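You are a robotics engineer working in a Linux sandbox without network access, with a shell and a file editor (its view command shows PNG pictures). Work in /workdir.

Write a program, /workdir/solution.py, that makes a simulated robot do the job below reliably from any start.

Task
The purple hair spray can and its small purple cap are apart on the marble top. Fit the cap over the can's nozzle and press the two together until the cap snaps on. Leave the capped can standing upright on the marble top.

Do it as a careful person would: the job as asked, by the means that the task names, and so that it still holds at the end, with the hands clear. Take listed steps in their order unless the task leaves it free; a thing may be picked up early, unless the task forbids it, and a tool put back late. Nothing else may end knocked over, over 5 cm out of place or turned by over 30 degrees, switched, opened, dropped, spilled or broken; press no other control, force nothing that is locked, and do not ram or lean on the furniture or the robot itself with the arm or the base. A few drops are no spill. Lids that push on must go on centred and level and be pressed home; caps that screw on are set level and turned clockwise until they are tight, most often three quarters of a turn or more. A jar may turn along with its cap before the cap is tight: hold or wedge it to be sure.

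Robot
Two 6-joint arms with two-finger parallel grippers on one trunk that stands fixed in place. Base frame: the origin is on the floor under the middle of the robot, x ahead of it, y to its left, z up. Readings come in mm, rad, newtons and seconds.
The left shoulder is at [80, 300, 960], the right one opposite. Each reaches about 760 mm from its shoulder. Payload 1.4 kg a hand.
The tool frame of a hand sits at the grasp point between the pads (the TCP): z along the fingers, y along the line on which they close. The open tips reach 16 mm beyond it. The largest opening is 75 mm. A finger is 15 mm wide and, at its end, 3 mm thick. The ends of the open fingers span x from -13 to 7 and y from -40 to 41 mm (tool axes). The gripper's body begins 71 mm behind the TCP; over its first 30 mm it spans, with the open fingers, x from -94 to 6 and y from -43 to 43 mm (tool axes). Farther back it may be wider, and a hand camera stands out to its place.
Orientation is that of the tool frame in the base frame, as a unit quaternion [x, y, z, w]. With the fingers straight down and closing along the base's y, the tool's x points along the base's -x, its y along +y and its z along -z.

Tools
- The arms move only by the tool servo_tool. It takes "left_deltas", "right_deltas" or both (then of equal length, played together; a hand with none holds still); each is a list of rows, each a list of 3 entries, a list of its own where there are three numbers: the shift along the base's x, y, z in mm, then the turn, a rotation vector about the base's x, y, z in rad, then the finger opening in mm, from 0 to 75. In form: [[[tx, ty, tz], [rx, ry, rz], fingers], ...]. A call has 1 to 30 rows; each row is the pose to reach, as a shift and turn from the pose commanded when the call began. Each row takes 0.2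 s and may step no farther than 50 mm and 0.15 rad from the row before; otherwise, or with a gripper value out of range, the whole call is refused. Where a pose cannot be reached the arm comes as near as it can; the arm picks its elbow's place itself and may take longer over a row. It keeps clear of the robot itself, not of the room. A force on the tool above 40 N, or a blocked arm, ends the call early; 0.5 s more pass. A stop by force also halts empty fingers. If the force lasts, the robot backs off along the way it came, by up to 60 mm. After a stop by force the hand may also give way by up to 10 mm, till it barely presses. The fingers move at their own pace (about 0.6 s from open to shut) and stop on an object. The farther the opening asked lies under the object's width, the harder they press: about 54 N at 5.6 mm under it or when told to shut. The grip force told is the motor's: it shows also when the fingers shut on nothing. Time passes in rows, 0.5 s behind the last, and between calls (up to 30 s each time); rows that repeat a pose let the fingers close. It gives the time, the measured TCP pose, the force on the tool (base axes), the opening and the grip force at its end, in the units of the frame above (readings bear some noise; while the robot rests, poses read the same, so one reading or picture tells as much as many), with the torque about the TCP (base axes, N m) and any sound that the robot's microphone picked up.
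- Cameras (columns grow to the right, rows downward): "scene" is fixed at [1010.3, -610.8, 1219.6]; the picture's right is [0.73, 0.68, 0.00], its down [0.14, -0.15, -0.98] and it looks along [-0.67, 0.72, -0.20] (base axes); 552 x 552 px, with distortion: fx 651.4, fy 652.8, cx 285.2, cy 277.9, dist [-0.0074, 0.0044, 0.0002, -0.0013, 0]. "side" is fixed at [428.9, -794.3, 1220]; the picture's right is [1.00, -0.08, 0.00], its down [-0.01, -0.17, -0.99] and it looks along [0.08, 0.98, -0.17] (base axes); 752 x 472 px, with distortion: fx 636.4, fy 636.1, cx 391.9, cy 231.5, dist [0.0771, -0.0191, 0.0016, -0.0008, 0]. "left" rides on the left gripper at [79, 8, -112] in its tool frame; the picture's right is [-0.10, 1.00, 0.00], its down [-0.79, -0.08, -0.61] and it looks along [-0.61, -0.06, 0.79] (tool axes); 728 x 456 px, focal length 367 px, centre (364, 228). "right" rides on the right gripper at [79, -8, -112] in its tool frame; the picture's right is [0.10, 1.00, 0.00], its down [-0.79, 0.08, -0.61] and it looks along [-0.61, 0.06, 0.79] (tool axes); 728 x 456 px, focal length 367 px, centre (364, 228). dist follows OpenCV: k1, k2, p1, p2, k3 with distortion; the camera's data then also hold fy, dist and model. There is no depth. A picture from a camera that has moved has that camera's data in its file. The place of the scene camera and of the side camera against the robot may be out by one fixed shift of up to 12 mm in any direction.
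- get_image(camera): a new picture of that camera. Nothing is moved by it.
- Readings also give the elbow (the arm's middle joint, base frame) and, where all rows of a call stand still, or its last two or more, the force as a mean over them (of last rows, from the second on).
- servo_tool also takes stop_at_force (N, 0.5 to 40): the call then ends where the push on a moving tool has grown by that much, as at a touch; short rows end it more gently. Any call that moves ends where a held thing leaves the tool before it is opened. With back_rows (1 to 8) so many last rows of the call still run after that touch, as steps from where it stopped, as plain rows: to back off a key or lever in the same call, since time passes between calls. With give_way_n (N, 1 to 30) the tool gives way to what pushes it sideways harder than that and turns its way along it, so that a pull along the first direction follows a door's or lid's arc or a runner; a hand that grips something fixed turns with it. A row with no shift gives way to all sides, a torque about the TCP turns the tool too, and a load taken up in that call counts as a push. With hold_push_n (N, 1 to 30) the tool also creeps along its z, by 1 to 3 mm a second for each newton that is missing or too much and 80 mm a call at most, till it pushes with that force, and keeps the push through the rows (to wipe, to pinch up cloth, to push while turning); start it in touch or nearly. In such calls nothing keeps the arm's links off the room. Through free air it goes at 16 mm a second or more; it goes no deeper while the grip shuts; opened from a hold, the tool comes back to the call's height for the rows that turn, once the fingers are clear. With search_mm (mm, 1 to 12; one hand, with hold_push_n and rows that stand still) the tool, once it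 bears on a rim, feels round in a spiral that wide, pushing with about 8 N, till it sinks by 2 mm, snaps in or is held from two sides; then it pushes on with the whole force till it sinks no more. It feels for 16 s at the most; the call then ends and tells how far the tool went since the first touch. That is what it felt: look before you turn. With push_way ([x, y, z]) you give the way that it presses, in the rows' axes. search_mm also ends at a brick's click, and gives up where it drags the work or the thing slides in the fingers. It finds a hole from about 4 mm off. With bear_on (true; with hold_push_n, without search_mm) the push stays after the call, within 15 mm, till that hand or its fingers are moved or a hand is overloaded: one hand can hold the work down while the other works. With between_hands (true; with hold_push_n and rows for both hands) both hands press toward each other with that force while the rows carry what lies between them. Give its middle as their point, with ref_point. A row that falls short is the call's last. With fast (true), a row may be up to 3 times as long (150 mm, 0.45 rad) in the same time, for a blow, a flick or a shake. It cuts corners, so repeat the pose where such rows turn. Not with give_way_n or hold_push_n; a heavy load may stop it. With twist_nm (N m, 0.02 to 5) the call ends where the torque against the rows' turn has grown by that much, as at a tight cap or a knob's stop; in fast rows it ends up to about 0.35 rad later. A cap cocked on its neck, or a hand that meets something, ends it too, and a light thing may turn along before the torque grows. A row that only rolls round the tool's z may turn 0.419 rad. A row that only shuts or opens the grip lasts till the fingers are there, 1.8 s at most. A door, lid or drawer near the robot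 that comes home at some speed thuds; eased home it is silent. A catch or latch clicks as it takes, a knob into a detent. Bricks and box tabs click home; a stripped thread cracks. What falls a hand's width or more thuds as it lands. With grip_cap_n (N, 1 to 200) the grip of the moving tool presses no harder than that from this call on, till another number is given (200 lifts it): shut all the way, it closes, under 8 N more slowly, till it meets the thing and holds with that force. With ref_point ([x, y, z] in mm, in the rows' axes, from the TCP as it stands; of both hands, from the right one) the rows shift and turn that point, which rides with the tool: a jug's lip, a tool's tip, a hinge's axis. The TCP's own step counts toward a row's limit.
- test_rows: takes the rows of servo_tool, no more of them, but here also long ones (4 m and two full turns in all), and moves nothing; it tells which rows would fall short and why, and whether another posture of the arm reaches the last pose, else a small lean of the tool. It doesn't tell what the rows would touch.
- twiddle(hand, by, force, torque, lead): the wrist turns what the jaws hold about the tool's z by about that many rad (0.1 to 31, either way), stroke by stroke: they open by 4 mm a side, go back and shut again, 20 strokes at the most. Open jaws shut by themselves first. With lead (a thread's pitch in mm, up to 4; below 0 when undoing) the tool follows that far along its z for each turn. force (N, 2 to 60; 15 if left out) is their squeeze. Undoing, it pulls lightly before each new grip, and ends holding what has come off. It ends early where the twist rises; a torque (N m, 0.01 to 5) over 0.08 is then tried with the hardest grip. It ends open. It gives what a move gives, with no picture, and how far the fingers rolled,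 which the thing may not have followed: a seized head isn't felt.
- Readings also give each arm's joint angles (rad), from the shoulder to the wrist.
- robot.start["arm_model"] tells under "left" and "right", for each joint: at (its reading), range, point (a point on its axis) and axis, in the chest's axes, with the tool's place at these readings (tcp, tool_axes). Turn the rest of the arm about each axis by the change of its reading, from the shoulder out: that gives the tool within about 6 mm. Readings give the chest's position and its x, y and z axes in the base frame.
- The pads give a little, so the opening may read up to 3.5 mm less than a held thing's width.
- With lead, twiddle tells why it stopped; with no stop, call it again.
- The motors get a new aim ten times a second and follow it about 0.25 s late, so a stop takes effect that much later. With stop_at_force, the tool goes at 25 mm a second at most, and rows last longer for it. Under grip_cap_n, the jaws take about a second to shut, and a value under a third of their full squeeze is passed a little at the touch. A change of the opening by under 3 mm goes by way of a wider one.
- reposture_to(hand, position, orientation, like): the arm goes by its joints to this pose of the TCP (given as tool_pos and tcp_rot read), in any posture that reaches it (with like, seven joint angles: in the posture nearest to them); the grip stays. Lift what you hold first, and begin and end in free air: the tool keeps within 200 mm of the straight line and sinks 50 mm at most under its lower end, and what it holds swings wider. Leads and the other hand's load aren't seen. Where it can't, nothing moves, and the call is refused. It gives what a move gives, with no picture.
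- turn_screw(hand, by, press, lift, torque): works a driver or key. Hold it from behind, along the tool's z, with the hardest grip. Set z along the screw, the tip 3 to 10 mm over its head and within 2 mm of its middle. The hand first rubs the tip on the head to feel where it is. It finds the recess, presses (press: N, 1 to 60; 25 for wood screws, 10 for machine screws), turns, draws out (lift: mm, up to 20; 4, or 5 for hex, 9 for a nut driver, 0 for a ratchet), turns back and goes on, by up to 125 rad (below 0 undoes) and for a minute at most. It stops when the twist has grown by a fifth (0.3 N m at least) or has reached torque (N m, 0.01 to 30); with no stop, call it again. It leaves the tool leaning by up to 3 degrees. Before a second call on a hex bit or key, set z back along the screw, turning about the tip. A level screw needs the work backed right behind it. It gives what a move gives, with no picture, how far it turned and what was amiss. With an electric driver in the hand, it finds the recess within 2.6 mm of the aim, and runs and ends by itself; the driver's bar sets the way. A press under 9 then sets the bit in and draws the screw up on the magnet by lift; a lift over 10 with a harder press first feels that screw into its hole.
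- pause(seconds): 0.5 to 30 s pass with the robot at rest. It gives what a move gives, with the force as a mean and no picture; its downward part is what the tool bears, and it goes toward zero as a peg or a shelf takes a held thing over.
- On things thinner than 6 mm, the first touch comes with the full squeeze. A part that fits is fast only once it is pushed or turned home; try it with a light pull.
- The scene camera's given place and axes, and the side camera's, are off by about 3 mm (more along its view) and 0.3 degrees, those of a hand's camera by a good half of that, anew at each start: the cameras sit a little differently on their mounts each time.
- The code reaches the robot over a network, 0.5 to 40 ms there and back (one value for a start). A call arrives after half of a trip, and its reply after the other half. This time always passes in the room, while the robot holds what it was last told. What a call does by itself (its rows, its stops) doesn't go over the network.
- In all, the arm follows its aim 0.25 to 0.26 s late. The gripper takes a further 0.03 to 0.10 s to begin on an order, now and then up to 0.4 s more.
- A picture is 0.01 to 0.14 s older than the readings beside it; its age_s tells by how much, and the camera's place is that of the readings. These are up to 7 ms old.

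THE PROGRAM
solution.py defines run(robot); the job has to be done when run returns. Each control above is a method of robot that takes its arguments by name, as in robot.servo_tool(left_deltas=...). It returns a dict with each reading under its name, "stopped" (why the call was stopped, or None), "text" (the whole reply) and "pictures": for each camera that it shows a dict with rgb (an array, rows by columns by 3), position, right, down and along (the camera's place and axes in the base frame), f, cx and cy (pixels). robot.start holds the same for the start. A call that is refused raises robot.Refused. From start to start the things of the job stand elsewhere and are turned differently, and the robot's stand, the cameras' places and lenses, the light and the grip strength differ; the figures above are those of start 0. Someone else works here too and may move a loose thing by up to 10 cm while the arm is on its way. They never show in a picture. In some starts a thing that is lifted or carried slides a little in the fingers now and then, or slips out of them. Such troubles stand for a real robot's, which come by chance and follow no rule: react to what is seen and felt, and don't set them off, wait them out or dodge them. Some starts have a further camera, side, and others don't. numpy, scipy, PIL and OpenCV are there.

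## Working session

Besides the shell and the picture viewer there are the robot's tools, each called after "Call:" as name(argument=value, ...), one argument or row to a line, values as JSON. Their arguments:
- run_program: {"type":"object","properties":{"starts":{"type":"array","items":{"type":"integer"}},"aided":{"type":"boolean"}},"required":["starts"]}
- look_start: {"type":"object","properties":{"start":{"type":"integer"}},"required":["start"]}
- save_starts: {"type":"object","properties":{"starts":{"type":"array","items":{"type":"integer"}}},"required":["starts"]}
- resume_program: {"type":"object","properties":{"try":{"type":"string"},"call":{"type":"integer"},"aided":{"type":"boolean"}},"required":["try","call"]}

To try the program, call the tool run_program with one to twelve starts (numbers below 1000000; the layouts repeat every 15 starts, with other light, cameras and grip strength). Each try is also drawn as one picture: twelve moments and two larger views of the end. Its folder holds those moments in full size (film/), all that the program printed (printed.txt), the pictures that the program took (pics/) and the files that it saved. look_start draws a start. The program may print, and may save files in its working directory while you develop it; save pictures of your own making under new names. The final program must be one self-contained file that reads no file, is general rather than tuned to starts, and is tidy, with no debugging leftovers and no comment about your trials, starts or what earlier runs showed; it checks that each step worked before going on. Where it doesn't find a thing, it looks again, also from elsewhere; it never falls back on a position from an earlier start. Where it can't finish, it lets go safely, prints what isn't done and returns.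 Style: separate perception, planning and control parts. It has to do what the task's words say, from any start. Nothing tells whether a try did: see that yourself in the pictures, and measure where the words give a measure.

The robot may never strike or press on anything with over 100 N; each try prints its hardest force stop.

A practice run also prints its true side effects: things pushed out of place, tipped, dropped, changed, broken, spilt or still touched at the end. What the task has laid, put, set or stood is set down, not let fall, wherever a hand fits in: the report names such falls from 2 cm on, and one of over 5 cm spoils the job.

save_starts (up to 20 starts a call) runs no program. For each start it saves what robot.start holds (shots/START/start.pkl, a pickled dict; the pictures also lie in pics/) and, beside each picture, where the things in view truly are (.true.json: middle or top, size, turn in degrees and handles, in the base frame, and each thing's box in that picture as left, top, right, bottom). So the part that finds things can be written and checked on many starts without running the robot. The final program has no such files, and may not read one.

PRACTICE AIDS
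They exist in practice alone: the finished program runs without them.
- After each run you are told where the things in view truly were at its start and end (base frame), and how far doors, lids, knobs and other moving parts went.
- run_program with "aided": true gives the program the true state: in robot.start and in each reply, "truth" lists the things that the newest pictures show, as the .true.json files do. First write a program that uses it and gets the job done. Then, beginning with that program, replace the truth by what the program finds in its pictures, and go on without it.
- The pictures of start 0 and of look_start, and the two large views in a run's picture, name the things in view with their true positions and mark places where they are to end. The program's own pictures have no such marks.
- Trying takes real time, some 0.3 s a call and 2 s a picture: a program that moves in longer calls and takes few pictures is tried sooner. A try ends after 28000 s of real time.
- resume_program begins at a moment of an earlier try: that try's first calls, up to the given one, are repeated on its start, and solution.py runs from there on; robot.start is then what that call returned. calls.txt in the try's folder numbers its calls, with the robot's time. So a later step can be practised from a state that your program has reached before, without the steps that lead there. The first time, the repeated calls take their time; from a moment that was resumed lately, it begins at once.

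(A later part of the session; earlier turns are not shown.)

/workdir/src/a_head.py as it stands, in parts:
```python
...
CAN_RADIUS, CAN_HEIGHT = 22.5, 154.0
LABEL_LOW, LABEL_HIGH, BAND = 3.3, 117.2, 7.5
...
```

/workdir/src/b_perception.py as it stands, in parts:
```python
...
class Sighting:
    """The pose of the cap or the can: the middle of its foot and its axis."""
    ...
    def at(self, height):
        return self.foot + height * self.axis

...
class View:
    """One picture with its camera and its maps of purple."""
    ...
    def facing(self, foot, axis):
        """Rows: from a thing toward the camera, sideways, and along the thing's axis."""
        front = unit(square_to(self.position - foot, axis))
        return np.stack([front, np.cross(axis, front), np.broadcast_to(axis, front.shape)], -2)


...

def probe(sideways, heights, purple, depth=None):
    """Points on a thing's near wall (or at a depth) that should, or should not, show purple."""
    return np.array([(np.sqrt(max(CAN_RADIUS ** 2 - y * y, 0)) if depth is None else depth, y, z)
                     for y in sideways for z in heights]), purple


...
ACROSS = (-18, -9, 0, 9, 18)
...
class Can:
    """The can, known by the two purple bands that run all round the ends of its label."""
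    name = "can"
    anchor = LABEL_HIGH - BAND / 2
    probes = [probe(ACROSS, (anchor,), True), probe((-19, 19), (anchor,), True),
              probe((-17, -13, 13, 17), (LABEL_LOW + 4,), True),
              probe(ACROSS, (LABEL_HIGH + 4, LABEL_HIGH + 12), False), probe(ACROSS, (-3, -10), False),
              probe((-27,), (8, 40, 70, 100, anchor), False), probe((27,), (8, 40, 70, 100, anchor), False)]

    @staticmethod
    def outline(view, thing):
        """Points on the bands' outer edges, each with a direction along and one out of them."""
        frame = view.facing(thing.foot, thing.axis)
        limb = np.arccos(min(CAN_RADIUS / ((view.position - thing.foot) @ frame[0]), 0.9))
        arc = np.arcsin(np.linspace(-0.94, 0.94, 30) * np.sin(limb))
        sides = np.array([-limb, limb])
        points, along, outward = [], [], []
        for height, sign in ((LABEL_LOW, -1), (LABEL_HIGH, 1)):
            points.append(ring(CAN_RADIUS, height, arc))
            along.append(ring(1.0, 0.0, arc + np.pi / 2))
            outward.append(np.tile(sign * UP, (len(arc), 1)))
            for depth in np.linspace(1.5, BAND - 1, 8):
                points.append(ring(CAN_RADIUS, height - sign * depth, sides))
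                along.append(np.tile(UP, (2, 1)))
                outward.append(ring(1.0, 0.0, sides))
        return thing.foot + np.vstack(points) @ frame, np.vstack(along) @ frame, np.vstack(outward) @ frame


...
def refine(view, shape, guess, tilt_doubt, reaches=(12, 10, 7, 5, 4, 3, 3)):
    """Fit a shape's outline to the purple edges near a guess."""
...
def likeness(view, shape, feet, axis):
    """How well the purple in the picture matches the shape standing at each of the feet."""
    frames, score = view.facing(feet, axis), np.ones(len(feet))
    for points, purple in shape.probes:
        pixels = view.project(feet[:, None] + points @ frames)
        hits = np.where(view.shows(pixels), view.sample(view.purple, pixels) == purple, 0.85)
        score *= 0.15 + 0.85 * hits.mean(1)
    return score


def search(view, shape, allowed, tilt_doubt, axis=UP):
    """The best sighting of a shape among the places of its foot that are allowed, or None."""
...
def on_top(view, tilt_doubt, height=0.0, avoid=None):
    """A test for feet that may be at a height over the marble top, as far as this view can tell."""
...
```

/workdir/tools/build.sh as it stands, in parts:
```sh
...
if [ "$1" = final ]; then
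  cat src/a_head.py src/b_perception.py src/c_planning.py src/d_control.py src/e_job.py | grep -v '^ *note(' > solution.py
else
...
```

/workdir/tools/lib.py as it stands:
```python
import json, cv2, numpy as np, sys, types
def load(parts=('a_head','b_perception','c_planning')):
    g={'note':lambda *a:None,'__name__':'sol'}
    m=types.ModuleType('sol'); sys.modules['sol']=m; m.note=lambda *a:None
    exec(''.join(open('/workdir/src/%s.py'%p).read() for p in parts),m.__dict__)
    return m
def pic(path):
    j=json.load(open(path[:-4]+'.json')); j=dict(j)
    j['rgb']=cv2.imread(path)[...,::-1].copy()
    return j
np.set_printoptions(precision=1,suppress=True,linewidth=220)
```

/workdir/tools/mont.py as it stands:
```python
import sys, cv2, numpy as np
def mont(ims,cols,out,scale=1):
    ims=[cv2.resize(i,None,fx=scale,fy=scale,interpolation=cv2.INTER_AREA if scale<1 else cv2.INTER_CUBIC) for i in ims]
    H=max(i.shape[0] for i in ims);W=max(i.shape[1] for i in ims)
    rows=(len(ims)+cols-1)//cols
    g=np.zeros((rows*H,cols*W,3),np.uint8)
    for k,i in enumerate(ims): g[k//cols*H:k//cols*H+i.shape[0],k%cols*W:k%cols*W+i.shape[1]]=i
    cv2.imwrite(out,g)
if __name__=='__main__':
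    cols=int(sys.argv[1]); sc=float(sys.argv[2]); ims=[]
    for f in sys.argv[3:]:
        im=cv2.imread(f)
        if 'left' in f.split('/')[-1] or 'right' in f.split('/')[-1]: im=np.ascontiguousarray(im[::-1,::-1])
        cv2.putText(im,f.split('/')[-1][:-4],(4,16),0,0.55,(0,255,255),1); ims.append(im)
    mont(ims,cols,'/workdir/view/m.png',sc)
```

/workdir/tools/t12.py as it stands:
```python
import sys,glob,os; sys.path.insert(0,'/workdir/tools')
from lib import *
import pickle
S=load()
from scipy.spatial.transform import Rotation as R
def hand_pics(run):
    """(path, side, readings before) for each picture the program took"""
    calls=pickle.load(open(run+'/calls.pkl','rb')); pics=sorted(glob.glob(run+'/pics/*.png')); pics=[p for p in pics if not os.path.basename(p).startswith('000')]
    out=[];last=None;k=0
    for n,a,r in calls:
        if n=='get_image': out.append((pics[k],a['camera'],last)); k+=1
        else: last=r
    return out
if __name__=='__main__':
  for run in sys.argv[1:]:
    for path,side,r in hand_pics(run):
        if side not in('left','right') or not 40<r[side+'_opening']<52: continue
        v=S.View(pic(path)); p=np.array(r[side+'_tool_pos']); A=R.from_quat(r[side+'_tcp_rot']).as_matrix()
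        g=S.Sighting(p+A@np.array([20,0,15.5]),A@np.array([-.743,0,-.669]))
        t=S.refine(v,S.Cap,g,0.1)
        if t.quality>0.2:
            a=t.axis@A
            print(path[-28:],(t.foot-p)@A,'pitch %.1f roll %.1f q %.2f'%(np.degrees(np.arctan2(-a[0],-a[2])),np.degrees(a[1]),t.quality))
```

Call:
run_program(
  starts=[100,101,102,103,104,105,106,107,108,109,110,111],
)

```text
start 100: the program ran to its end; ended at 55 s after 62 calls; force stops 0; side effects: none; picture: runs/009_start100/film.png
truly, at the start (base frame, mm): hair spray can middle [533.0, -154.0, 937.0], turned -13.0 degrees; lid middle [550.0, 30.0, 881.0], turned -90.0 degrees; top left drawer middle [626.0, 425.0, 693.0], slid to -0.0 (shut 0.0, open 420.0); right cupboard door middle [421.0, -246.0, 462.0], turned to 0.0 degrees (shut 0.0, open 105.0); top right drawer middle [626.0, -615.0, 693.0], slid to 0.0 (shut 0.0, open 420.0); microfibre cloth middle [811.0, 459.0, 863.0], its own corners [[645.0, 629.0, 863.0], [643.0, 305.0, 863.0], [966.0, 297.0, 865.0], [968.0, 620.0, 863.0]], 100% lying open; squeegee middle [770.0, 100.0, 872.0], turned -90.0 degrees
truly, at the end (base frame, mm): hair spray can middle [534.0, -153.0, 937.0], turned -14.0 degrees; lid middle [534.0, -153.0, 1004.0], turned -107.0 degrees
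truly, parts that move: top left drawer slides from 0 (shut) to 420 (open) mm: -0 at the start, -0 to -0 on the way, -0 at the end; right cupboard door turns from 0 (shut) to 105 (open) degrees: 0 at the start, 0 to 0 on the way, 0 at the end; top right drawer slides from 0 (shut) to 420 (open) mm: 0 at the start, 0 to 0 on the way, 0 at the end; left cupboard door turns from 0 (shut) to 105 (open) degrees: 0 at the start, 0 to 0 on the way, 0 at the end
snapped True

start 101: the program ran to its end; ended at 49 s after 52 calls; force stops 0; side effects: none; picture: runs/009_start101/film.png
truly, at the start (base frame, mm): hair spray can middle [583.0, -231.0, 937.0], turned 138.0 degrees; lid middle [550.0, 80.0, 881.0], turned -90.0 degrees; sponge middle [720.0, -270.0, 876.0]; top left drawer middle [626.0, 475.0, 693.0], slid to -0.0 (shut 0.0, open 420.0); plastic cup middle [740.0, -400.0, 910.0], turned -90.0 degrees; top right drawer middle [626.0, -565.0, 693.0], slid to 0.0 (shut 0.0, open 420.0); squeegee middle [770.0, 150.0, 872.0], turned -90.0 degrees; right cupboard door middle [421.0, -196.0, 462.0], turned to 0.0 degrees (shut 0.0, open 105.0)
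truly, at the end (base frame, mm): hair spray can middle [584.0, -231.0, 937.0], turned 138.0 degrees; lid middle [584.0, -231.0, 1004.0], turned -119.0 degrees; sponge middle [720.0, -270.0, 876.0]
truly, parts that move: top left drawer slides from 0 (shut) to 420 (open) mm: -0 at the start, -0 to -0 on the way, -0 at the end; top right drawer slides from 0 (shut) to 420 (open) mm: 0 at the start, 0 to 0 on the way, 0 at the end; right cupboard door turns from 0 (shut) to 105 (open) degrees: 0 at the start, 0 to 0 on the way, 0 at the end; soap dispenser pump slides from 0 (shut) to 13 (open) mm: -0 at the start, -0 to -0 on the way, -0 at the end; bathroom spray trigger turns from 0 (shut) to 20 (open) degrees: -0 at the start, -0 to -0 on the way, -0 at the end
snapped True

start 102: the program ran to its end; ended at 54 s after 60 calls; force stops 0; side effects: none; picture: runs/009_start102/film.png
truly, at the start (base frame, mm): hair spray can middle [489.0, -159.0, 937.0], turned -64.0 degrees; lid middle [500.0, 80.0, 881.0], turned -90.0 degrees; sponge middle [670.0, -270.0, 876.0]; plastic cup middle [690.0, -400.0, 910.0], turned -90.0 degrees; squeegee middle [720.0, 150.0, 872.0], turned -90.0 degrees; microfibre cloth middle [761.0, 509.0, 863.0], its own corners [[595.0, 679.0, 863.0], [593.0, 355.0, 863.0], [916.0, 347.0, 865.0], [918.0, 670.0, 863.0]], 100% lying open; bud vase middle [830.0, -250.0, 935.0], turned -90.0 degrees; right cupboard door middle [371.0, -196.0, 462.0], turned to 0.0 degrees (shut 0.0, open 105.0)
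truly, at the end (base frame, mm): hair spray can middle [490.0, -159.0, 937.0], turned -63.0 degrees; lid middle [490.0, -159.0, 1004.0], turned -111.0 degrees; sponge middle [670.0, -270.0, 876.0]; plastic cup middle [690.0, -400.0, 910.0], turned -90.0 degrees
truly, parts that move: right cupboard door turns from 0 (shut) to 105 (open) degrees: 0 at the start, 0 to 0 on the way, 0 at the end; glass spray trigger turns from 0 (shut) to 20 (open) degrees: -0 at the start, -0 to -0 on the way, -0 at the end
snapped True

start 103: the program ran to its end; ended at 79 s after 85 calls; force stops 0; side effects: none; picture: runs/009_start103/film.png
truly, at the start (base frame, mm): hair spray can middle [616.0, -3.0, 937.0], turned -48.0 degrees; lid middle [550.0, 130.0, 881.0], turned -90.0 degrees; sponge middle [720.0, -220.0, 876.0]; plastic cup middle [740.0, -350.0, 910.0], turned -90.0 degrees; top right drawer middle [626.0, -515.0, 693.0], slid to 0.0 (shut 0.0, open 420.0); top left drawer middle [626.0, 525.0, 693.0], slid to -0.0 (shut 0.0, open 420.0); squeegee middle [770.0, 200.0, 872.0], turned -90.0 degrees; left cupboard door middle [421.0, 156.0, 462.0], turned to 0.0 degrees (shut 0.0, open 105.0)
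truly, at the end (base frame, mm): hair spray can middle [548.0, 5.0, 937.0], turned -44.0 degrees; lid middle [548.0, 5.0, 1004.0], turned -104.0 degrees
truly, parts that move: top right drawer slides from 0 (shut) to 420 (open) mm: 0 at the start, 0 to 0 on the way, 0 at the end; top left drawer slides from 0 (shut) to 420 (open) mm: -0 at the start, -0 to -0 on the way, -0 at the end; left cupboard door turns from 0 (shut) to 105 (open) degrees: 0 at the start, 0 to 0 on the way, 0 at the end; bathroom spray trigger turns from 0 (shut) to 20 (open) degrees: -0 at the start, -0 to -0 on the way, -0 at the end; glass spray trigger turns from 0 (shut) to 20 (open) degrees: -0 at the start, -0 to -0 on the way, -0 at the end
snapped True

start 104: the program ran to its end; ended at 83 s after 92 calls; force stops 0; side effects: none; picture: runs/009_start104/film.png
truly, at the start (base frame, mm): hair spray can middle [523.0, -70.0, 937.0], turned 148.0 degrees; lid middle [500.0, 30.0, 881.0], turned -90.0 degrees; plastic cup middle [690.0, -450.0, 910.0], turned -90.0 degrees; microfibre cloth middle [761.0, 459.0, 863.0], its own corners [[595.0, 629.0, 863.0], [593.0, 305.0, 863.0], [916.0, 297.0, 865.0], [918.0, 620.0, 863.0]], 100% lying open; squeegee middle [720.0, 100.0, 872.0], turned -90.0 degrees; right cupboard door middle [371.0, -246.0, 462.0], turned to 0.0 degrees (shut 0.0, open 105.0)
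truly, at the end (base frame, mm): hair spray can middle [523.0, -70.0, 937.0], turned 148.0 degrees; lid middle [523.0, -70.0, 1004.0], turned -105.0 degrees; sponge middle [670.0, -320.0, 876.0]
truly, parts that move: right cupboard door turns from 0 (shut) to 105 (open) degrees: 0 at the start, 0 to 0 on the way, 0 at the end; top left drawer slides from 0 (shut) to 420 (open) mm: -0 at the start, -0 to -0 on the way, -0 at the end; left cupboard door turns from 0 (shut) to 105 (open) degrees: 0 at the start, 0 to 0 on the way, 0 at the end; bathroom spray trigger turns from 0 (shut) to 20 (open) degrees: -0 at the start, -0 to -0 on the way, -0 at the end
snapped True

start 105: the program ran to its end; ended at 81 s after 84 calls; force stops 0; side effects: none; picture: runs/009_start105/film.png
truly, at the start (base frame, mm): hair spray can middle [594.0, -154.0, 937.0], turned -88.0 degrees; lid middle [650.0, 180.0, 881.0], turned -90.0 degrees; top right drawer middle [726.0, -465.0, 693.0], slid to 0.0 (shut 0.0, open 420.0); plastic cup middle [840.0, -300.0, 910.0], turned -90.0 degrees; sponge middle [820.0, -170.0, 876.0]
truly, at the end (base frame, mm): hair spray can middle [598.0, -153.0, 937.0], turned -88.0 degrees; lid middle [598.0, -153.0, 1004.0], turned -131.0 degrees
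truly, parts that move: top right drawer slides from 0 (shut) to 420 (open) mm: 0 at the start, 0 to 0 on the way, 0 at the end; left cupboard door turns from 0 (shut) to 105 (open) degrees: 0 at the start, 0 to 0 on the way, 0 at the end; top left drawer slides from 0 (shut) to 420 (open) mm: -0 at the start, -0 to -0 on the way, -0 at the end
snapped True

start 106: the program ran to its end; ended at 57 s after 62 calls; force stops 0; side effects: none; picture: runs/009_start106/film.png
truly, at the start (base frame, mm): hair spray can middle [497.0, -210.0, 937.0], turned -66.0 degrees; lid middle [550.0, 80.0, 881.0], turned -90.0 degrees; sponge middle [720.0, -270.0, 876.0]; top left drawer middle [626.0, 475.0, 693.0], slid to -0.0 (shut 0.0, open 420.0); top right drawer middle [626.0, -565.0, 693.0], slid to 0.0 (shut 0.0, open 420.0); squeegee middle [770.0, 150.0, 872.0], turned -90.0 degrees; right cupboard door middle [421.0, -196.0, 462.0], turned to 0.0 degrees (shut 0.0, open 105.0)
truly, at the end (base frame, mm): hair spray can middle [505.0, -211.0, 937.0], turned -67.0 degrees; lid middle [505.0, -211.0, 1004.0], turned -115.0 degrees; sponge middle [720.0, -270.0, 876.0]
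truly, parts that move: top left drawer slides from 0 (shut) to 420 (open) mm: -0 at the start, -0 to -0 on the way, -0 at the end; top right drawer slides from 0 (shut) to 420 (open) mm: 0 at the start, 0 to 0 on the way, 0 at the end; right cupboard door turns from 0 (shut) to 105 (open) degrees: 0 at the start, 0 to 0 on the way, 0 at the end
snapped True

start 107: the program ran to its end; ended at 57 s after 60 calls; force stops 0; side effects: none; picture: runs/009_start107/film.png
truly, at the start (base frame, mm): hair spray can middle [560.0, -73.0, 937.0], turned 126.0 degrees; lid middle [500.0, 80.0, 881.0], turned -90.0 degrees; sponge middle [670.0, -270.0, 876.0]; plastic cup middle [690.0, -400.0, 910.0], turned -90.0 degrees; squeegee middle [720.0, 150.0, 872.0], turned -90.0 degrees; microfibre cloth middle [761.0, 509.0, 863.0], its own corners [[595.0, 679.0, 863.0], [593.0, 355.0, 863.0], [916.0, 347.0, 865.0], [918.0, 670.0, 863.0]], 100% lying open; bud vase middle [830.0, -250.0, 935.0], turned -90.0 degrees; right cupboard door middle [371.0, -196.0, 462.0], turned to 0.0 degrees (shut 0.0, open 105.0)
truly, at the end (base frame, mm): hair spray can middle [561.0, -73.0, 937.0], turned 126.0 degrees; lid middle [561.0, -73.0, 1004.0], turned -106.0 degrees; sponge middle [670.0, -270.0, 876.0]
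truly, parts that move: right cupboard door turns from 0 (shut) to 105 (open) degrees: 0 at the start, 0 to 0 on the way, 0 at the end; left cupboard door turns from 0 (shut) to 105 (open) degrees: 0 at the start, 0 to 0 on the way, 0 at the end; glass spray trigger turns from 0 (shut) to 20 (open) degrees: -0 at the start, -0 to -0 on the way, -0 at the end; bathroom spray trigger turns from 0 (shut) to 20 (open) degrees: -0 at the start, -0 to -0 on the way, -0 at the end
snapped True

start 108: the program ran to its end; ended at 60 s after 66 calls; force stops 0; side effects: none; picture: runs/009_start108/film.png
truly, at the start (base frame, mm): hair spray can middle [482.0, -209.0, 937.0], turned 117.0 degrees; lid middle [550.0, 80.0, 881.0], turned -90.0 degrees; sponge middle [720.0, -270.0, 876.0]; top left drawer middle [626.0, 475.0, 693.0], slid to -0.0 (shut 0.0, open 420.0); plastic cup middle [740.0, -400.0, 910.0], turned -90.0 degrees; top right drawer middle [626.0, -565.0, 693.0], slid to 0.0 (shut 0.0, open 420.0); right cupboard door middle [421.0, -196.0, 462.0], turned to 0.0 degrees (shut 0.0, open 105.0)
truly, at the end (base frame, mm): hair spray can middle [482.0, -209.0, 937.0], turned 117.0 degrees; lid middle [482.0, -209.0, 1004.0], turned -116.0 degrees; sponge middle [720.0, -270.0, 876.0]
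truly, parts that move: top left drawer slides from 0 (shut) to 420 (open) mm: -0 at the start, -0 to -0 on the way, -0 at the end; top right drawer slides from 0 (shut) to 420 (open) mm: 0 at the start, 0 to 0 on the way, 0 at the end; right cupboard door turns from 0 (shut) to 105 (open) degrees: 0 at the start, 0 to 0 on the way, 0 at the end; left cupboard door turns from 0 (shut) to 105 (open) degrees: 0 at the start, 0 to 0 on the way, 0 at the end
snapped True

start 109: the program ran to its end; ended at 61 s after 68 calls; force stops 0; side effects: none; picture: runs/009_start109/film.png
truly, at the start (base frame, mm): hair spray can middle [539.0, -108.0, 937.0], turned 150.0 degrees; lid middle [500.0, 80.0, 881.0], turned -90.0 degrees; sponge middle [670.0, -270.0, 876.0]; plastic cup middle [690.0, -400.0, 910.0], turned -90.0 degrees; top left drawer middle [576.0, 475.0, 693.0], slid to -0.0 (shut 0.0, open 420.0); top right drawer middle [576.0, -565.0, 693.0], slid to 0.0 (shut 0.0, open 420.0); squeegee middle [720.0, 150.0, 872.0], turned -90.0 degrees; microfibre cloth middle [761.0, 509.0, 863.0], its own corners [[595.0, 679.0, 863.0], [593.0, 355.0, 863.0], [916.0, 347.0, 865.0], [918.0, 670.0, 863.0]], 100% lying open; bud vase middle [830.0, -250.0, 935.0], turned -90.0 degrees; right cupboard door middle [371.0, -196.0, 462.0], turned to 0.0 degrees (shut 0.0, open 105.0)
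truly, at the end (base frame, mm): hair spray can middle [539.0, -105.0, 937.0], turned 150.0 degrees; lid middle [539.0, -105.0, 1004.0], turned -108.0 degrees; sponge middle [670.0, -270.0, 876.0]
truly, parts that move: top left drawer slides from 0 (shut) to 420 (open) mm: -0 at the start, -0 to -0 on the way, -0 at the end; top right drawer slides from 0 (shut) to 420 (open) mm: 0 at the start, 0 to 0 on the way, 0 at the end; right cupboard door turns from 0 (shut) to 105 (open) degrees: 0 at the start, 0 to 0 on the way, 0 at the end; left cupboard door turns from 0 (shut) to 105 (open) degrees: 0 at the start, 0 to 0 on the way, 0 at the end; glass spray trigger turns from 0 (shut) to 20 (open) degrees: -0 at the start, -0 to -0 on the way, -0 at the end; bathroom spray trigger turns from 0 (shut) to 20 (open) degrees: -0 at the start, -0 to -0 on the way, -0 at the end
snapped True

start 110: the program ran to its end; ended at 59 s after 62 calls; force stops 0; side effects: none; picture: runs/009_start110/film.png
truly, at the start (base frame, mm): hair spray can middle [561.0, -40.0, 937.0], turned -172.0 degrees; lid middle [500.0, 80.0, 881.0], turned -90.0 degrees; sponge middle [670.0, -270.0, 876.0]; plastic cup middle [690.0, -400.0, 910.0], turned -90.0 degrees; squeegee middle [720.0, 150.0, 872.0], turned -90.0 degrees; microfibre cloth middle [761.0, 509.0, 863.0], its own corners [[595.0, 679.0, 863.0], [593.0, 355.0, 863.0], [916.0, 347.0, 865.0], [918.0, 670.0, 863.0]], 100% lying open; bud vase middle [830.0, -250.0, 935.0], turned -90.0 degrees; right cupboard door middle [371.0, -196.0, 462.0], turned to 0.0 degrees (shut 0.0, open 105.0)
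truly, at the end (base frame, mm): hair spray can middle [564.0, -39.0, 937.0], turned -172.0 degrees; lid middle [564.0, -39.0, 1004.0], turned -104.0 degrees; sponge middle [670.0, -270.0, 876.0]
truly, parts that move: right cupboard door turns from 0 (shut) to 105 (open) degrees: 0 at the start, 0 to 0 on the way, 0 at the end; glass spray trigger turns from 0 (shut) to 20 (open) degrees: -0 at the start, -0 to -0 on the way, -0 at the end; bathroom spray trigger turns from 0 (shut) to 20 (open) degrees: -0 at the start, -0 to -0 on the way, -0 at the end
snapped True

start 111: the program ran to its end; ended at 82 s after 89 calls; force stops 0; side effects: none; picture: runs/009_start111/film.png
truly, at the start (base frame, mm): hair spray can middle [639.0, -70.0, 937.0], turned -153.0 degrees; lid middle [650.0, 80.0, 881.0], turned -90.0 degrees; top left drawer middle [726.0, 475.0, 693.0], slid to -0.0 (shut 0.0, open 420.0); sponge middle [820.0, -270.0, 876.0]
truly, at the end (base frame, mm): hair spray can middle [524.0, -19.0, 937.0], turned -142.0 degrees; lid middle [524.0, -19.0, 1004.0], turned -103.0 degrees
truly, parts that move: top left drawer slides from 0 (shut) to 420 (open) mm: -0 at the start, -0 to -0 on the way, -0 at the end; left cupboard door turns from 0 (shut) to 105 (open) degrees: 0 at the start, 0 to 0 on the way, 0 at the end
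snapped True
```

```bash
cd /workdir; for d in runs/009_start*; do echo "== $d"; grep -E "PLAN|SETBACK|expected|missed|after|  !" $d/log.txt | cut -c1-170; grep -m1 "True" $d/log.txt | cut -c1-120; done
```

```text
== runs/009_start100
[6] PLAN right cap None
[37]    move_to missed [-1.1 -0.5 -3.2] [-0.1  0.6 -0. ]
[48]    move_to missed [-2.2 -0.7  0.3] [-0.1  0.5  0.1]
[54]   ! servo_tool None ['heard: snap']
[58] after [  0.7   0.3 121.8]
[54] press 12.00 True [-1.5 -0.7 -6. ] [-0.4  0.4  0. ] [1.9, 0.2, 13.8]
== runs/009_start101
[8] PLAN right cap None
[44]   ! servo_tool None ['heard: snap']
[48] after [  0.3   0.  121.9]
[44] press 8.00 True [-1.4 -0.3 -4. ] [-0.1  0.4  0. ] [1.5, 1.2, 8.7]
== runs/009_start102
[8] PLAN right cap None
[52]   ! servo_tool None ['heard: snap']
[56] after [  0.1  -0.3 121.6]
[52] press 10.00 True [-1.3 -0.4 -5.7] [-0.3  0.4  0. ] [1.7, 0.4, 12.6]
== runs/009_start103
[6] PLAN right can [-70.  10.   0.]
[33] PLAN left cap None
[77]   ! servo_tool None ['heard: snap']
[81] after [  1.3  -0.6 121.7]
[77] press 14.00 True [-2.7  0.7 -7.9] [ 0.5  0.6 -0.1] [3.4, -3.0, 14.3]
== runs/009_start104
[6] PLAN left cap [-40.  40.   0.]
[34] PLAN right cap None
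[73]    move_to missed [ 0.4 -0.4 -2.3] [ 0.   0.1 -0. ]
[79]    move_to missed [-1.1 -1.3 -0.1] [-0.3  0.5 -0.1]
[84]   ! servo_tool None ['heard: snap']
[88] after [  0.7  -0.4 121.8]
[84] press 10.00 True [-2.2 -0.2 -6. ] [-0.4  0.7  0.1] [1.2, 0.2, 10.5]
== runs/009_start105
[6] PLAN left cap [-100.  -90.    0.]
[33] PLAN right cap None
[61]    move_to missed [ 0.7 -0.   4.9] [ 0.1 -0.5 -0.1]
[70]    move_to missed [ 0.6 -0.7 -2.6] [-0.1  0.2 -0. ]
[76]   ! servo_tool None ['heard: snap']
[80] after [  1.7  -0.1 122. ]
[76] press 12.00 True [-2.  -0.6 -5.9] [-0.3  0.7  0. ] [-2.6, 0.0, 10.5]
== runs/009_start106
[6] PLAN right cap None
[54]   ! servo_tool None ['heard: snap']
[58] after [  1.1  -0.9 122. ]
[54] press 14.00 True [-3.4  0.1 -8.2] [-0.2  1.   0.1] [-1.6, 0.1, 13.0]
== runs/009_start107
[6] PLAN right cap None
[42]    move_to missed [-0.8 -0.3 -5. ] [-0.2  0.8  0.2]
[52]   ! servo_tool None ['heard: snap']
[56] after [  0.4  -0.3 121.7]
[52] press 12.00 True [-2.  -0.8 -8. ] [-0.2  0.7  0.1] [-2.2, -1.0, 11.9]
== runs/009_start108
[12] PLAN right cap None
[42]    move_to missed [-0.3 -0.2  2.3] [ 0.2 -0.1  0.2]
[52]    move_to missed [-2.8 -0.6 -0.1] [-0.1  0.6 -0.1]
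[58]   ! servo_tool None ['heard: snap']
[62] after [  0.6  -0.1 121.9]
[58] press 12.00 True [-1.6 -1.  -4.7] [-0.1  0.7 -0.1] [0.8, -0.1, 13.8]
== runs/009_start109
[8] PLAN right cap None
[39]    move_to missed [ 0.6 -0.9 -0.4] [ 0.1 -0.   0. ]
[51]    move_to missed [-0.1 -0.6  1.9] [ 0.2 -0.2  0. ]
[60]   ! servo_tool None ['heard: snap']
[64] after [  0.8   1.7 122.1]
[60] press 12.00 True [-2.2 -1.3 -7. ] [-0.4  0.4  0.1] [3.0, 0.8, 11.4]
== runs/009_start110
[6] PLAN right cap None
[54]   ! servo_tool None ['heard: snap']
[58] after [  1.   -0.5 121.7]
[54] press 14.00 True [-2.4 -1.3 -8.4] [-0.2  0.7  0. ] [1.8, 1.7, 12.7]
== runs/009_start111
[6] PLAN right can [-120.   60.    0.]
[34] PLAN left cap None
[66]    move_to missed [-1.1  1.2  1.2] [0.  0.  0.1]
[81]   ! servo_tool None ['heard: snap']
[85] after [  1.8   1.1 122. ]
[81] press 12.00 True [-2.1  1.3 -8.4] [ 0.4  0.7 -0.1] [-2.6, -0.2, 8.8]
```

```bash
cd /workdir && cat runs/009_start106/log.txt | cut -c1-200; for d in runs/009_start*; do echo "== $d"; grep -E "\] held" $d/log.txt | sed -e 's/.*held <//' | awk '{printf "%s | ", $0} END {print ""}' | sed -e 's/ c0\.[0-9]*> [0-9.]*//g' -e 's/  */ /g' | cut -c1-420; done
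```

```text
[4] left scan can <[ 480.1 -178.8  803.3] [ 3.2 -2. ] q0.89 c0.89>
[4] left can <[ 493.8 -187.5  825.9] [ 0.1 -0.1] q0.89 c0.89> skew [-1.9 -3.   0. ] tcp [ 282.4  163.2 1072.1]
[4] left scan cap <[551.3  98.2 831.8] [-0.2 -0.8] q1.00 c1.00>
[6] right scan can <[ 514.4 -198.1  892.2] [-4.9 -0.5] q0.88 c0.88>
[6] right can <[ 498.9 -199.5  873.4] [-0.1 -0.1] q0.88 c0.88> skew [-0.4  4.8 -0. ] tcp [ 279.8 -165.6 1066.9]
[6] right scan cap <[553.7  98.6 867.1] [-0.8 -0.8] q1.00 c1.00>
[6] rooms [array([123.9,  35.1, -55.4]), array([44.1, 89.8, 89.8])]
[6] PLAN right cap None
[9] right cap <[546.1  91.6 877.3] [-0.1 -0.1] q1.00 c1.00> skew [-1.4  5.1  0.2] tcp [419.7  -7.8 975.2]
[9]    other None [ 498.1 -199.9  871.9]
[11] right cap <[546.8  87.5 879.7] [ 0.  -0.1] q1.00 c1.00> skew [-1.4  4.9 -0.9] tcp [468.7  30.  954.5]
[11]    other None [ 497.7 -204.4  873. ]
[14] right cap <[545.7  88.6 880.5] [-0.1 -0.2] q0.98 c0.98> skew [-1.6  4.9 -0.2] tcp [516.   62.1 930.9]
[14]    other None [ 498.1 -201.9  873. ]
[18] right cap <[544.1  91.8 881.3] [0.2 0.3] q0.99 c0.99> skew [-1.3  4.7  1.6] tcp [548.1  89.8 903.6]
[18]    other None [ 499.2 -194.4  872.8]
[22] opening 46.20
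[24] held <[20.9 -0.6 15.9] [-42.5  -0.4 -38.4] q0.85 c0.85> 46.20
[27] held <[20.8 -0.8 16.2] [-42.8  -0.4 -38.1] q0.83 c0.83> 46.20
[27] right can <[ 491.1 -208.   880.1] [-0.  0.] q0.76 c0.38> skew [1.  4.8 1.5] tcp [ 424.1 -208.4 1084.7]
[30] held <[21.2 -0.6 15.4] [-43.   -0.2 -37.9] q0.85 c0.85> 46.20
[30] right can <[ 492.6 -207.8  877.8] [ 0.5 -0.1] q0.80 c0.40> skew [1.  4.7 1.6] tcp [ 448.1 -216.5 1072.3]
[33] held <[20.9 -1.1 15.5] [-42.5  -0.3 -38.4] q0.85 c0.85> 46.20
[33] right can <[ 494.1 -210.7  878.5] [ 0.4 -0. ] q0.80 c0.40> skew [ 1.1  4.5 -0.8] tcp [ 477.3 -211.5 1064.7]
[38] held <[20.8 -1.  16.1] [-42.3  -0.4 -38.6] q0.83 c0.83> 46.20
[38] 148 <[ 495.2 -211.1  878. ] [0.2 0.2] q0.80 c0.40> rel [  0.3   0.1 147.9]
[43] held <[20.8 -1.  15.6] [-42.6  -0.3 -38.3] q0.88 c0.88> 46.20
[43] 138 <[ 495.5 -210.4  878.4] [0.2 0.2] q0.85 c0.42> rel [  0.8   0.1 136.1]
[46] held <[20.9 -1.1 16. ] [-42.7  -0.4 -38.2] q0.88 c0.88> 46.20
[46] 130 <[ 495.7 -210.6  878.2] [0.1 0.3] q0.87 c0.43> rel [  0.3   0.2 129.5]
[48] press 2.00 False [-0.8 -0.2 -1.6] [ 0.2 -0.  -0.1] [1.6, 0.2, 2.2]
[49] press 4.00 False [-1.4  0.5 -2.5] [0.  0.2 0.1] [-3.5, -1.2, -0.7]
[50] press 6.00 False [-2.1 -0.3 -3.2] [-0.   0.6  0.1] [-2.4, -0.7, 3.3]
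[51] press 8.00 False [-2.1 -0.3 -3.7] [-0.1  0.4  0. ] [1.3, 0.7, 7.0]
[52] press 10.00 False [-1.6  0.2 -5.2] [0.  0.3 0.1] [0.4, 1.3, 10.5]
[53] press 12.00 False [-2.7  0.3 -6.4] [-0.   0.7  0.1] [-1.1, 0.2, 9.6]
[54]   ! servo_tool None ['heard: snap']
[54] press 14.00 True [-3.4  0.1 -8.2] [-0.2  1.   0.1] [-1.6, 0.1, 13.0]
[55] press 14.00 True [-1.  -0.3 -5.9] [0.  0.2 0.1] [-0.8, 0.4, 9.5]
[56] press 14.00 True [-0.2 -0.3 -4. ] [-0.1 -0.2  0. ] [-0.5, 1.2, 7.6]
[57] press 14.00 True [ 4.4  0.4 -1.9] [-0.1 -1.2 -0.1] [-5.8, -1.1, -3.3]
[58] after [  1.1  -0.9 122. ]
== runs/009_start100
[20.3 1.5 14.7] [-42.3 0. -38.7] q0.78 | [20.3 1.6 14.6] [-42.7 0.2 -38.2] q0.84 | [20.6 1.7 15. ] [-42.6 -0. -38.3] q0.82 | [20.5 1.4 14.9] [-42.8 0.1 -38.1] q0.84 | [20.3 1.4 14.5] [-42.6 0.2 -38.3] q0.86 | [20.6 1.6 14.9] [-42.6 0.1 -38.3] q0.85 | [20.4 1.4 14.8] [-42.7 0.1 -38.2] q0.83 | 
== runs/009_start101
[21. 1.7 14.4] [-42.8 0.1 -38. ] q0.89 | [21. 1.9 13.7] [-42.6 -0.1 -38.3] q0.93 | [21.2 1.9 13.6] [-42.9 -0.2 -38. ] q0.93 | [21.3 2. 13.4] [-43. -0.2 -37.9] q0.88 | [21.1 2.1 13.4] [-42.7 0. -38.2] q0.89 | [21.1 1.9 13.6] [-42.9 0. -38. ] q0.89 | [20.9 1.8 13.6] [-42.9 -0.1 -37.9] q0.91 | 
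== runs/009_start102
[22. -0.5 15.8] [-42.8 -0.3 -38.1] q0.78 | [21.8 -0.9 15.4] [-43.6 -0.1 -37.2] q0.88 | [21.2 -0.6 16. ] [-43.1 -0.2 -37.7] q0.87 | [21.8 -0.9 15.7] [-43.6 0. -37.2] q0.91 | [21.6 -0.7 15.7] [-43.4 -0. -37.4] q0.84 | [21.7 -0.7 15.8] [-43.5 -0. -37.3] q0.88 | [21.9 -0.6 15.4] [-43.6 0. -37.2] q0.88 | 
== runs/009_start103
[77.2 -0.7 42.8] [-49.5 2. -28.8] q0.96 | [77.1 -0.1 42.9] [-49.5 1.7 -28.7] q0.96 | [19.9 0.6 14.9] [-42.4 0. -38.5] q0.78 | [19.8 1. 15.4] [-42.5 -0.2 -38.4] q0.74 | [19.9 0.5 15. ] [-42.6 0. -38.3] q0.77 | [19.9 0.5 15.4] [-42.5 -0. -38.4] q0.78 | [19.7 0.9 15.2] [-42.4 -0.1 -38.5] q0.79 | [19.8 0.8 15.2] [-42.7 -0.1 -38.2] q0.81 | [19.9 1. 15.3] [-42.7 -0.1 -38.3] q0.78 | 
== runs/009_start104
[19.5 -0.7 15.2] [-42.3 0.1 -38.7] q0.83 | [19.4 -0.5 15. ] [-42.2 0.2 -38.7] q0.86 | [19.8 -1.2 15. ] [-42.7 -0. -38.2] q0.84 | [19.9 -1.2 15.3] [-42.9 -0. -37.9] q0.83 | [19.5 -1.2 15.1] [-42.7 -0.1 -38.2] q0.85 | [20.1 -1.2 15.3] [-42.9 -0.1 -38. ] q0.82 | [19.9 -1. 15.1] [-42.7 -0. -38.2] q0.76 | [19.8 -1.2 14.7] [-42.8 -0.2 -38.1] q0.88 | [19.9 -1. 15.3] [-42.9 -0.2 -37.9] q0.82 | 
== runs/009_start105
[20.4 0.8 14.9] [-42.9 -0.2 -38. ] q0.80 | [20.7 0.8 14.9] [-42.7 -0.1 -38.2] q0.77 | [19.5 0.9 14.8] [-42.2 -0.1 -38.7] q0.76 | [20. 1.3 10. ] [-43.6 -0.1 -37.2] q0.82 | [20.2 1.1 10.2] [-43.5 -0.1 -37.3] q0.78 | [20.1 1.3 10. ] [-43.6 -0.2 -37.2] q0.79 | [20.2 1.3 9.9] [-43.5 0. -37.2] q0.74 | [19.7 1.3 9.8] [-43.4 -0.1 -37.4] q0.74 | [20. 1.4 9.8] [-43.4 -0.2 -37.4] q0.73 | 
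== runs/009_start106
[20.9 -0.6 15.9] [-42.5 -0.4 -38.4] q0.85 | [20.8 -0.8 16.2] [-42.8 -0.4 -38.1] q0.83 | [21.2 -0.6 15.4] [-43. -0.2 -37.9] q0.85 | [20.9 -1.1 15.5] [-42.5 -0.3 -38.4] q0.85 | [20.8 -1. 16.1] [-42.3 -0.4 -38.6] q0.83 | [20.8 -1. 15.6] [-42.6 -0.3 -38.3] q0.88 | [20.9 -1.1 16. ] [-42.7 -0.4 -38.2] q0.88 | 
== runs/009_start107
[18.4 0.6 14.8] [-42.6 -0.1 -38.3] q0.68 | [18.2 0.9 14.5] [-42.6 -0.1 -38.3] q0.77 | [18.2 1. 14.5] [-42.6 -0.3 -38.3] q0.78 | [18.3 0.9 14.8] [-42.6 -0.2 -38.3] q0.75 | [18.6 0.7 14.6] [-42.5 0.1 -38.4] q0.78 | [18.7 1.1 14.2] [-42.5 0.2 -38.4] q0.77 | [18. 0.9 14.4] [-42.7 -0.1 -38.2] q0.78 | 
== runs/009_start108
[15.8 1.5 12.2] [-42.3 -0.1 -38.6] q0.73 | [16.3 1.5 12.1] [-42.5 -0. -38.4] q0.78 | [15.9 1.5 12.2] [-42.3 -0.1 -38.6] q0.78 | [15.8 1.7 12. ] [-42.3 -0.3 -38.7] q0.76 | [16. 1.7 11.6] [-41.9 -0.3 -39.1] q0.71 | [16. 1.6 11.8] [-42.3 -0.2 -38.7] q0.77 | [16.1 1.6 11.8] [-42.4 -0.2 -38.5] q0.78 | 
== runs/009_start109
[20.1 -0. 14.4] [-42.8 -0.3 -38.1] q0.83 | [20.4 0.4 14.5] [-43. -0.3 -37.8] q0.81 | [20.4 0.6 14.3] [-43.1 -0.2 -37.7] q0.81 | [20.1 0.5 14.4] [-43. -0.2 -37.8] q0.82 | [20.6 0.2 14.1] [-42.8 0.1 -38.1] q0.79 | [19.9 0.4 14.6] [-42.7 -0. -38.2] q0.83 | [20.2 0.2 14.5] [-42.9 -0.2 -37.9] q0.81 | 
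== runs/009_start110
[18.8 0.3 14.4] [-42.7 -0.2 -38.2] q0.82 | [18.6 0.1 13.8] [-42.6 -0.4 -38.3] q0.80 | [18.8 0.5 14.1] [-42.6 -0.2 -38.3] q0.81 | [19. 0.3 14.1] [-42.7 -0.3 -38.2] q0.82 | [18.8 0.1 14.2] [-42.8 -0.1 -38.1] q0.74 | [18.7 0.4 14.1] [-42.8 -0.1 -38.1] q0.83 | [18.7 0.2 14.5] [-43. -0.3 -37.9] q0.79 | 
== runs/009_start111
[75.6 0.5 46.1] [-49.1 -0.6 -29.5] q0.93 | [76.9 0.2 45.1] [-49. -0.2 -29.8] q0.80 | [20.1 -2. 17.1] [-42.7 0. -38.3] q0.89 | [20.4 -2. 16.9] [-42.7 -0.2 -38.2] q0.88 | [20.1 -2.1 16.9] [-42.7 -0. -38.2] q0.85 | [20.5 -2.1 16.6] [-42.5 -0. -38.4] q0.83 | [20.4 -1.7 16.7] [-42.6 -0. -38.3] q0.80 | [20.7 -2. 16.5] [-42.8 -0.1 -38.1] q0.83 | [20.4 -2.1 16.7] [-42.5 0.1 -38.4] q0.87 | 
```

```bash
cd /workdir && python3 - <<'E'
p='src/b_perception.py'; s=open(p).read()
s=s.replace('''def probe(sideways, heights, purple, depth=None):
    """Points on a thing's near wall (or at a depth) that should, or should not, show purple."""
    return np.array([(np.sqrt(max(CAN_RADIUS ** 2 - y * y, 0)) if depth is None else depth, y, z)
                     for y in sideways for z in heights]), purple
''','''def probe(sideways, heights, purple, depth=None, weight=0.85):
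    """Points on a thing's near wall (or at a depth) that should, or should not, show purple."""
    return np.array([(np.sqrt(max(CAN_RADIUS ** 2 - y * y, 0)) if depth is None else depth, y, z)
                     for y in sideways for z in heights]), purple, weight
''')
s=s.replace("probe(ACROSS, (LABEL_HIGH + 4, LABEL_HIGH + 12), False), probe(ACROSS, (-3, -10), False),","probe(ACROSS, (LABEL_HIGH + 3, LABEL_HIGH + 12), False, weight=0.5), probe(ACROSS, (-3, -10), False),")
s=s.replace("for points, purple in shape.probes:","for points, purple, weight in shape.probes:")
s=s.replace("score *= 0.15 + 0.85 * hits.mean(1)","score *= 1 - weight * (1 - hits.mean(1))")
open(p,'w').write(s)
E
cat > tools/t14.py <<'E'
import sys,glob,os; sys.path.insert(0,'/workdir/tools')
from lib import *
import t12; S=t12.S
for run in sys.argv[1:]:
    P=t12.hand_pics(run)
    for path,side,r in P[:2]+P[-2:]:
        v=S.View(pic(path))
        can=S.search(v,S.Can,S.on_top(v,0.08),0.08)
        if can is None: print(path[-26:],None); continue
        top=S.refine(v,S.Cap,S.Sighting(can.at(S.SEAT),can.axis),0.02)
        print(path[-26:],can.foot,'q%.2f c%.2f'%(can.quality,can.cover),'top q%.2f c%.2f'%(top.quality,top.cover),v.facing(can.foot,can.axis)@(top.foot-can.foot))
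E
python3 tools/t14.py runs/009_start*; python3 tools/mont.py 4 0.45 $(for d in runs/009_start10[0-7]; do ls $d/pics/*.png | tail -2; done)
```

```text
start100/pics/005_left.png [ 527.4 -136.5  827.6] q0.90 c0.90 top q0.32 c0.32 [ -1.8   0.1 107. ]
tart100/pics/007_right.png [ 528.9 -143.9  859.5] q0.86 c0.86 top q0.23 c0.23 [ -0.9   0.  106.8]
start100/pics/070_left.png [ 529.7 -136.3  827.1] q0.75 c0.75 top q0.91 c0.91 [-19.3  -0.5 117.1]
tart100/pics/071_right.png [ 529.3 -145.8  861.9] q0.87 c0.87 top q0.99 c0.99 [  0.4   0.1 122. ]
start101/pics/005_left.png [ 582.9 -231.8  848.8] q0.79 c0.79 top q0.30 c0.30 [-254.6   -9.4   52.9]
tart101/pics/007_right.png [ 590.6 -233.   862.9] q0.88 c0.88 top q0.33 c0.33 [ -3.3  -0.1 106.3]
start101/pics/059_left.png [ 585.3 -231.2  854.3] q0.85 c0.85 top q0.92 c0.92 [ -8.5   0.3 121. ]
tart101/pics/060_right.png [ 586.7 -235.1  852.6] q0.85 c0.85 top q1.00 c1.00 [ -1.1   0.  122. ]
start102/pics/005_left.png [ 848.7 -693.9  689.9] q0.60 c0.60 top q0.63 c0.63 [-355.1    1.5   40.6]
tart102/pics/007_right.png [ 494.6 -148.6  874.6] q0.91 c0.91 top q0.00 c0.00 [ -0.   -0.  121.2]
start102/pics/068_left.png [ 485.3 -169.7  873.8] q0.85 c0.85 top q0.98 c0.98 [ -4.7  -0.2 120.3]
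tart102/pics/069_right.png [ 498.9 -153.9  877.3] q0.93 c0.93 top q1.00 c1.00 [  3.2  -0.  123.3]
start103/pics/005_left.png [627.2   0.5 881.1] q0.92 c0.92 top q0.25 c0.25 [  0.4   0.2 107.2]
tart103/pics/007_right.png [619.5   4.6 874.3] q0.98 c0.98 top q0.36 c0.36 [-7.5  0.2 98.6]
start103/pics/098_left.png [559.4   9.7 876.2] q0.89 c0.89 top q0.99 c0.99 [ -1.7  -0.  122. ]
tart103/pics/099_right.png [551.3  13.9 872.8] q0.96 c0.96 top q1.00 c1.00 [  2.1  -0.  123.1]
start104/pics/005_left.png [530.9 -80.7 880. ] q0.95 c0.95 top q0.28 c0.28 [ -1.5  -0.  106.9]
tart104/pics/007_right.png [530.3 -61.1 885.1] q0.86 c0.86 top q0.33 c0.33 [ -3.3  -0.1 106.3]
start104/pics/106_left.png [535.8 -84.  881.1] q0.91 c0.91 top q0.97 c0.97 [  3.9   0.1 123.6]
tart104/pics/107_right.png [532.3 -63.6 884.8] q0.89 c0.89 top q0.99 c0.99 [ -5.4  -0.2 120.7]
start105/pics/005_left.png [ 605.1 -175.8  925.2] q0.92 c0.92 top q0.31 c0.31 [  4.2  -0.2 102.7]
tart105/pics/007_right.png [ 587.  -151.1  851.6] q0.97 c0.97 top q0.00 c0.00 [  0.    0.  121.2]
start105/pics/097_left.png [ 610.9 -178.1  924.7] q0.80 c0.80 top q0.91 c0.91 [ -6.6   0.2 122.2]
tart105/pics/098_right.png [ 589.1 -149.4  848.7] q0.92 c0.92 top q1.00 c1.00 [ -2.   -0.2 121.8]
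start106/pics/005_left.png [ 480.1 -178.8  803.3] q0.89 c0.89 top q0.25 c0.25 [ -2.9   0.1 106.2]
tart106/pics/007_right.png [ 514.4 -198.1  892.2] q0.88 c0.88 top q0.00 c0.00 [ -0.   -0.  121.2]
start106/pics/071_left.png [ 488.6 -180.5  801.2] q0.85 c0.85 top q0.76 c0.76 [-12.1   0.3 118.7]
tart106/pics/072_right.png [ 521.8 -213.   887.4] q0.91 c0.91 top q1.00 c1.00 [  3.8  -0.1 124. ]
start107/pics/005_left.png [554.7 -94.7 894.5] q0.91 c0.91 top q0.33 c0.33 [ -0.7  -0.  107.2]
tart107/pics/007_right.png [570.6 -68.9 892.9] q0.86 c0.86 top q0.31 c0.31 [ -8.2  -0.2 104.6]
start107/pics/069_left.png [560.1 -97.9 892.2] q0.92 c0.92 top q0.99 c0.99 [ -0.   -0.  122.9]
tart107/pics/070_right.png [573.4 -73.  888.8] q0.87 c0.87 top q1.00 c1.00 [ -3.3   0.2 121.1]
start108/pics/005_left.png None
tart108/pics/007_right.png [ 475.3 -216.7  855.5] q0.82 c0.45 top q0.00 c0.00 [ -0.   -0.  121.2]
start108/pics/075_left.png [ 517.2 -208.8  883.6] q0.96 c0.96 top q0.98 c0.98 [  5.1   0.  123.5]
tart108/pics/076_right.png [ 477.1 -212.9  853.4] q0.75 c0.75 top q0.96 c0.96 [ -1.9  -0.  121.3]
start109/pics/005_left.png [557.4 -97.9 876.8] q0.89 c0.89 top q0.26 c0.26 [ -4.5  -0.1 106. ]
tart109/pics/007_right.png [ 541.4 -103.6  870.8] q0.70 c0.70 top q0.27 c0.27 [ -6.9  -0.3 105. ]
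start109/pics/077_left.png [563.4 -99.4 872.8] q0.86 c0.86 top q0.98 c0.98 [ -8.3  -0.1 121.2]
tart109/pics/078_right.png [545.1 -99.8 873.1] q0.84 c0.84 top q0.99 c0.99 [  1.1   0.  122.5]
start110/pics/005_left.png [557.  -50.5 858.1] q0.91 c0.91 top q0.27 c0.27 [-6.  -0.  98.8]
tart110/pics/007_right.png [564.1 -39.7 872.6] q0.90 c0.90 top q0.32 c0.32 [  0.1  -0.1 107.3]
start110/pics/071_left.png [562.  -50.5 857. ] q0.92 c0.92 top q1.00 c1.00 [ -1.8   0.1 122.1]
tart110/pics/072_right.png [566.1 -39.8 873.5] q0.91 c0.91 top q1.00 c1.00 [ -7.3  -0.4 119.8]
start111/pics/005_left.png [ 639.7 -103.8  900.5] q0.99 c0.99 top q0.36 c0.36 [-7.4  0.1 99.3]
tart111/pics/007_right.png [631.1 -51.3 857.6] q0.95 c0.95 top q0.28 c0.28 [ -6.   -0.2 105.4]
start111/pics/102_left.png [526.9 -44.5 895.2] q0.93 c0.93 top q1.00 c1.00 [  3.1  -0.3 122.8]
tart111/pics/103_right.png [512.5  -7.9 862. ] q0.88 c0.88 top q1.00 c1.00 [ -4.   -0.1 121.2]
```

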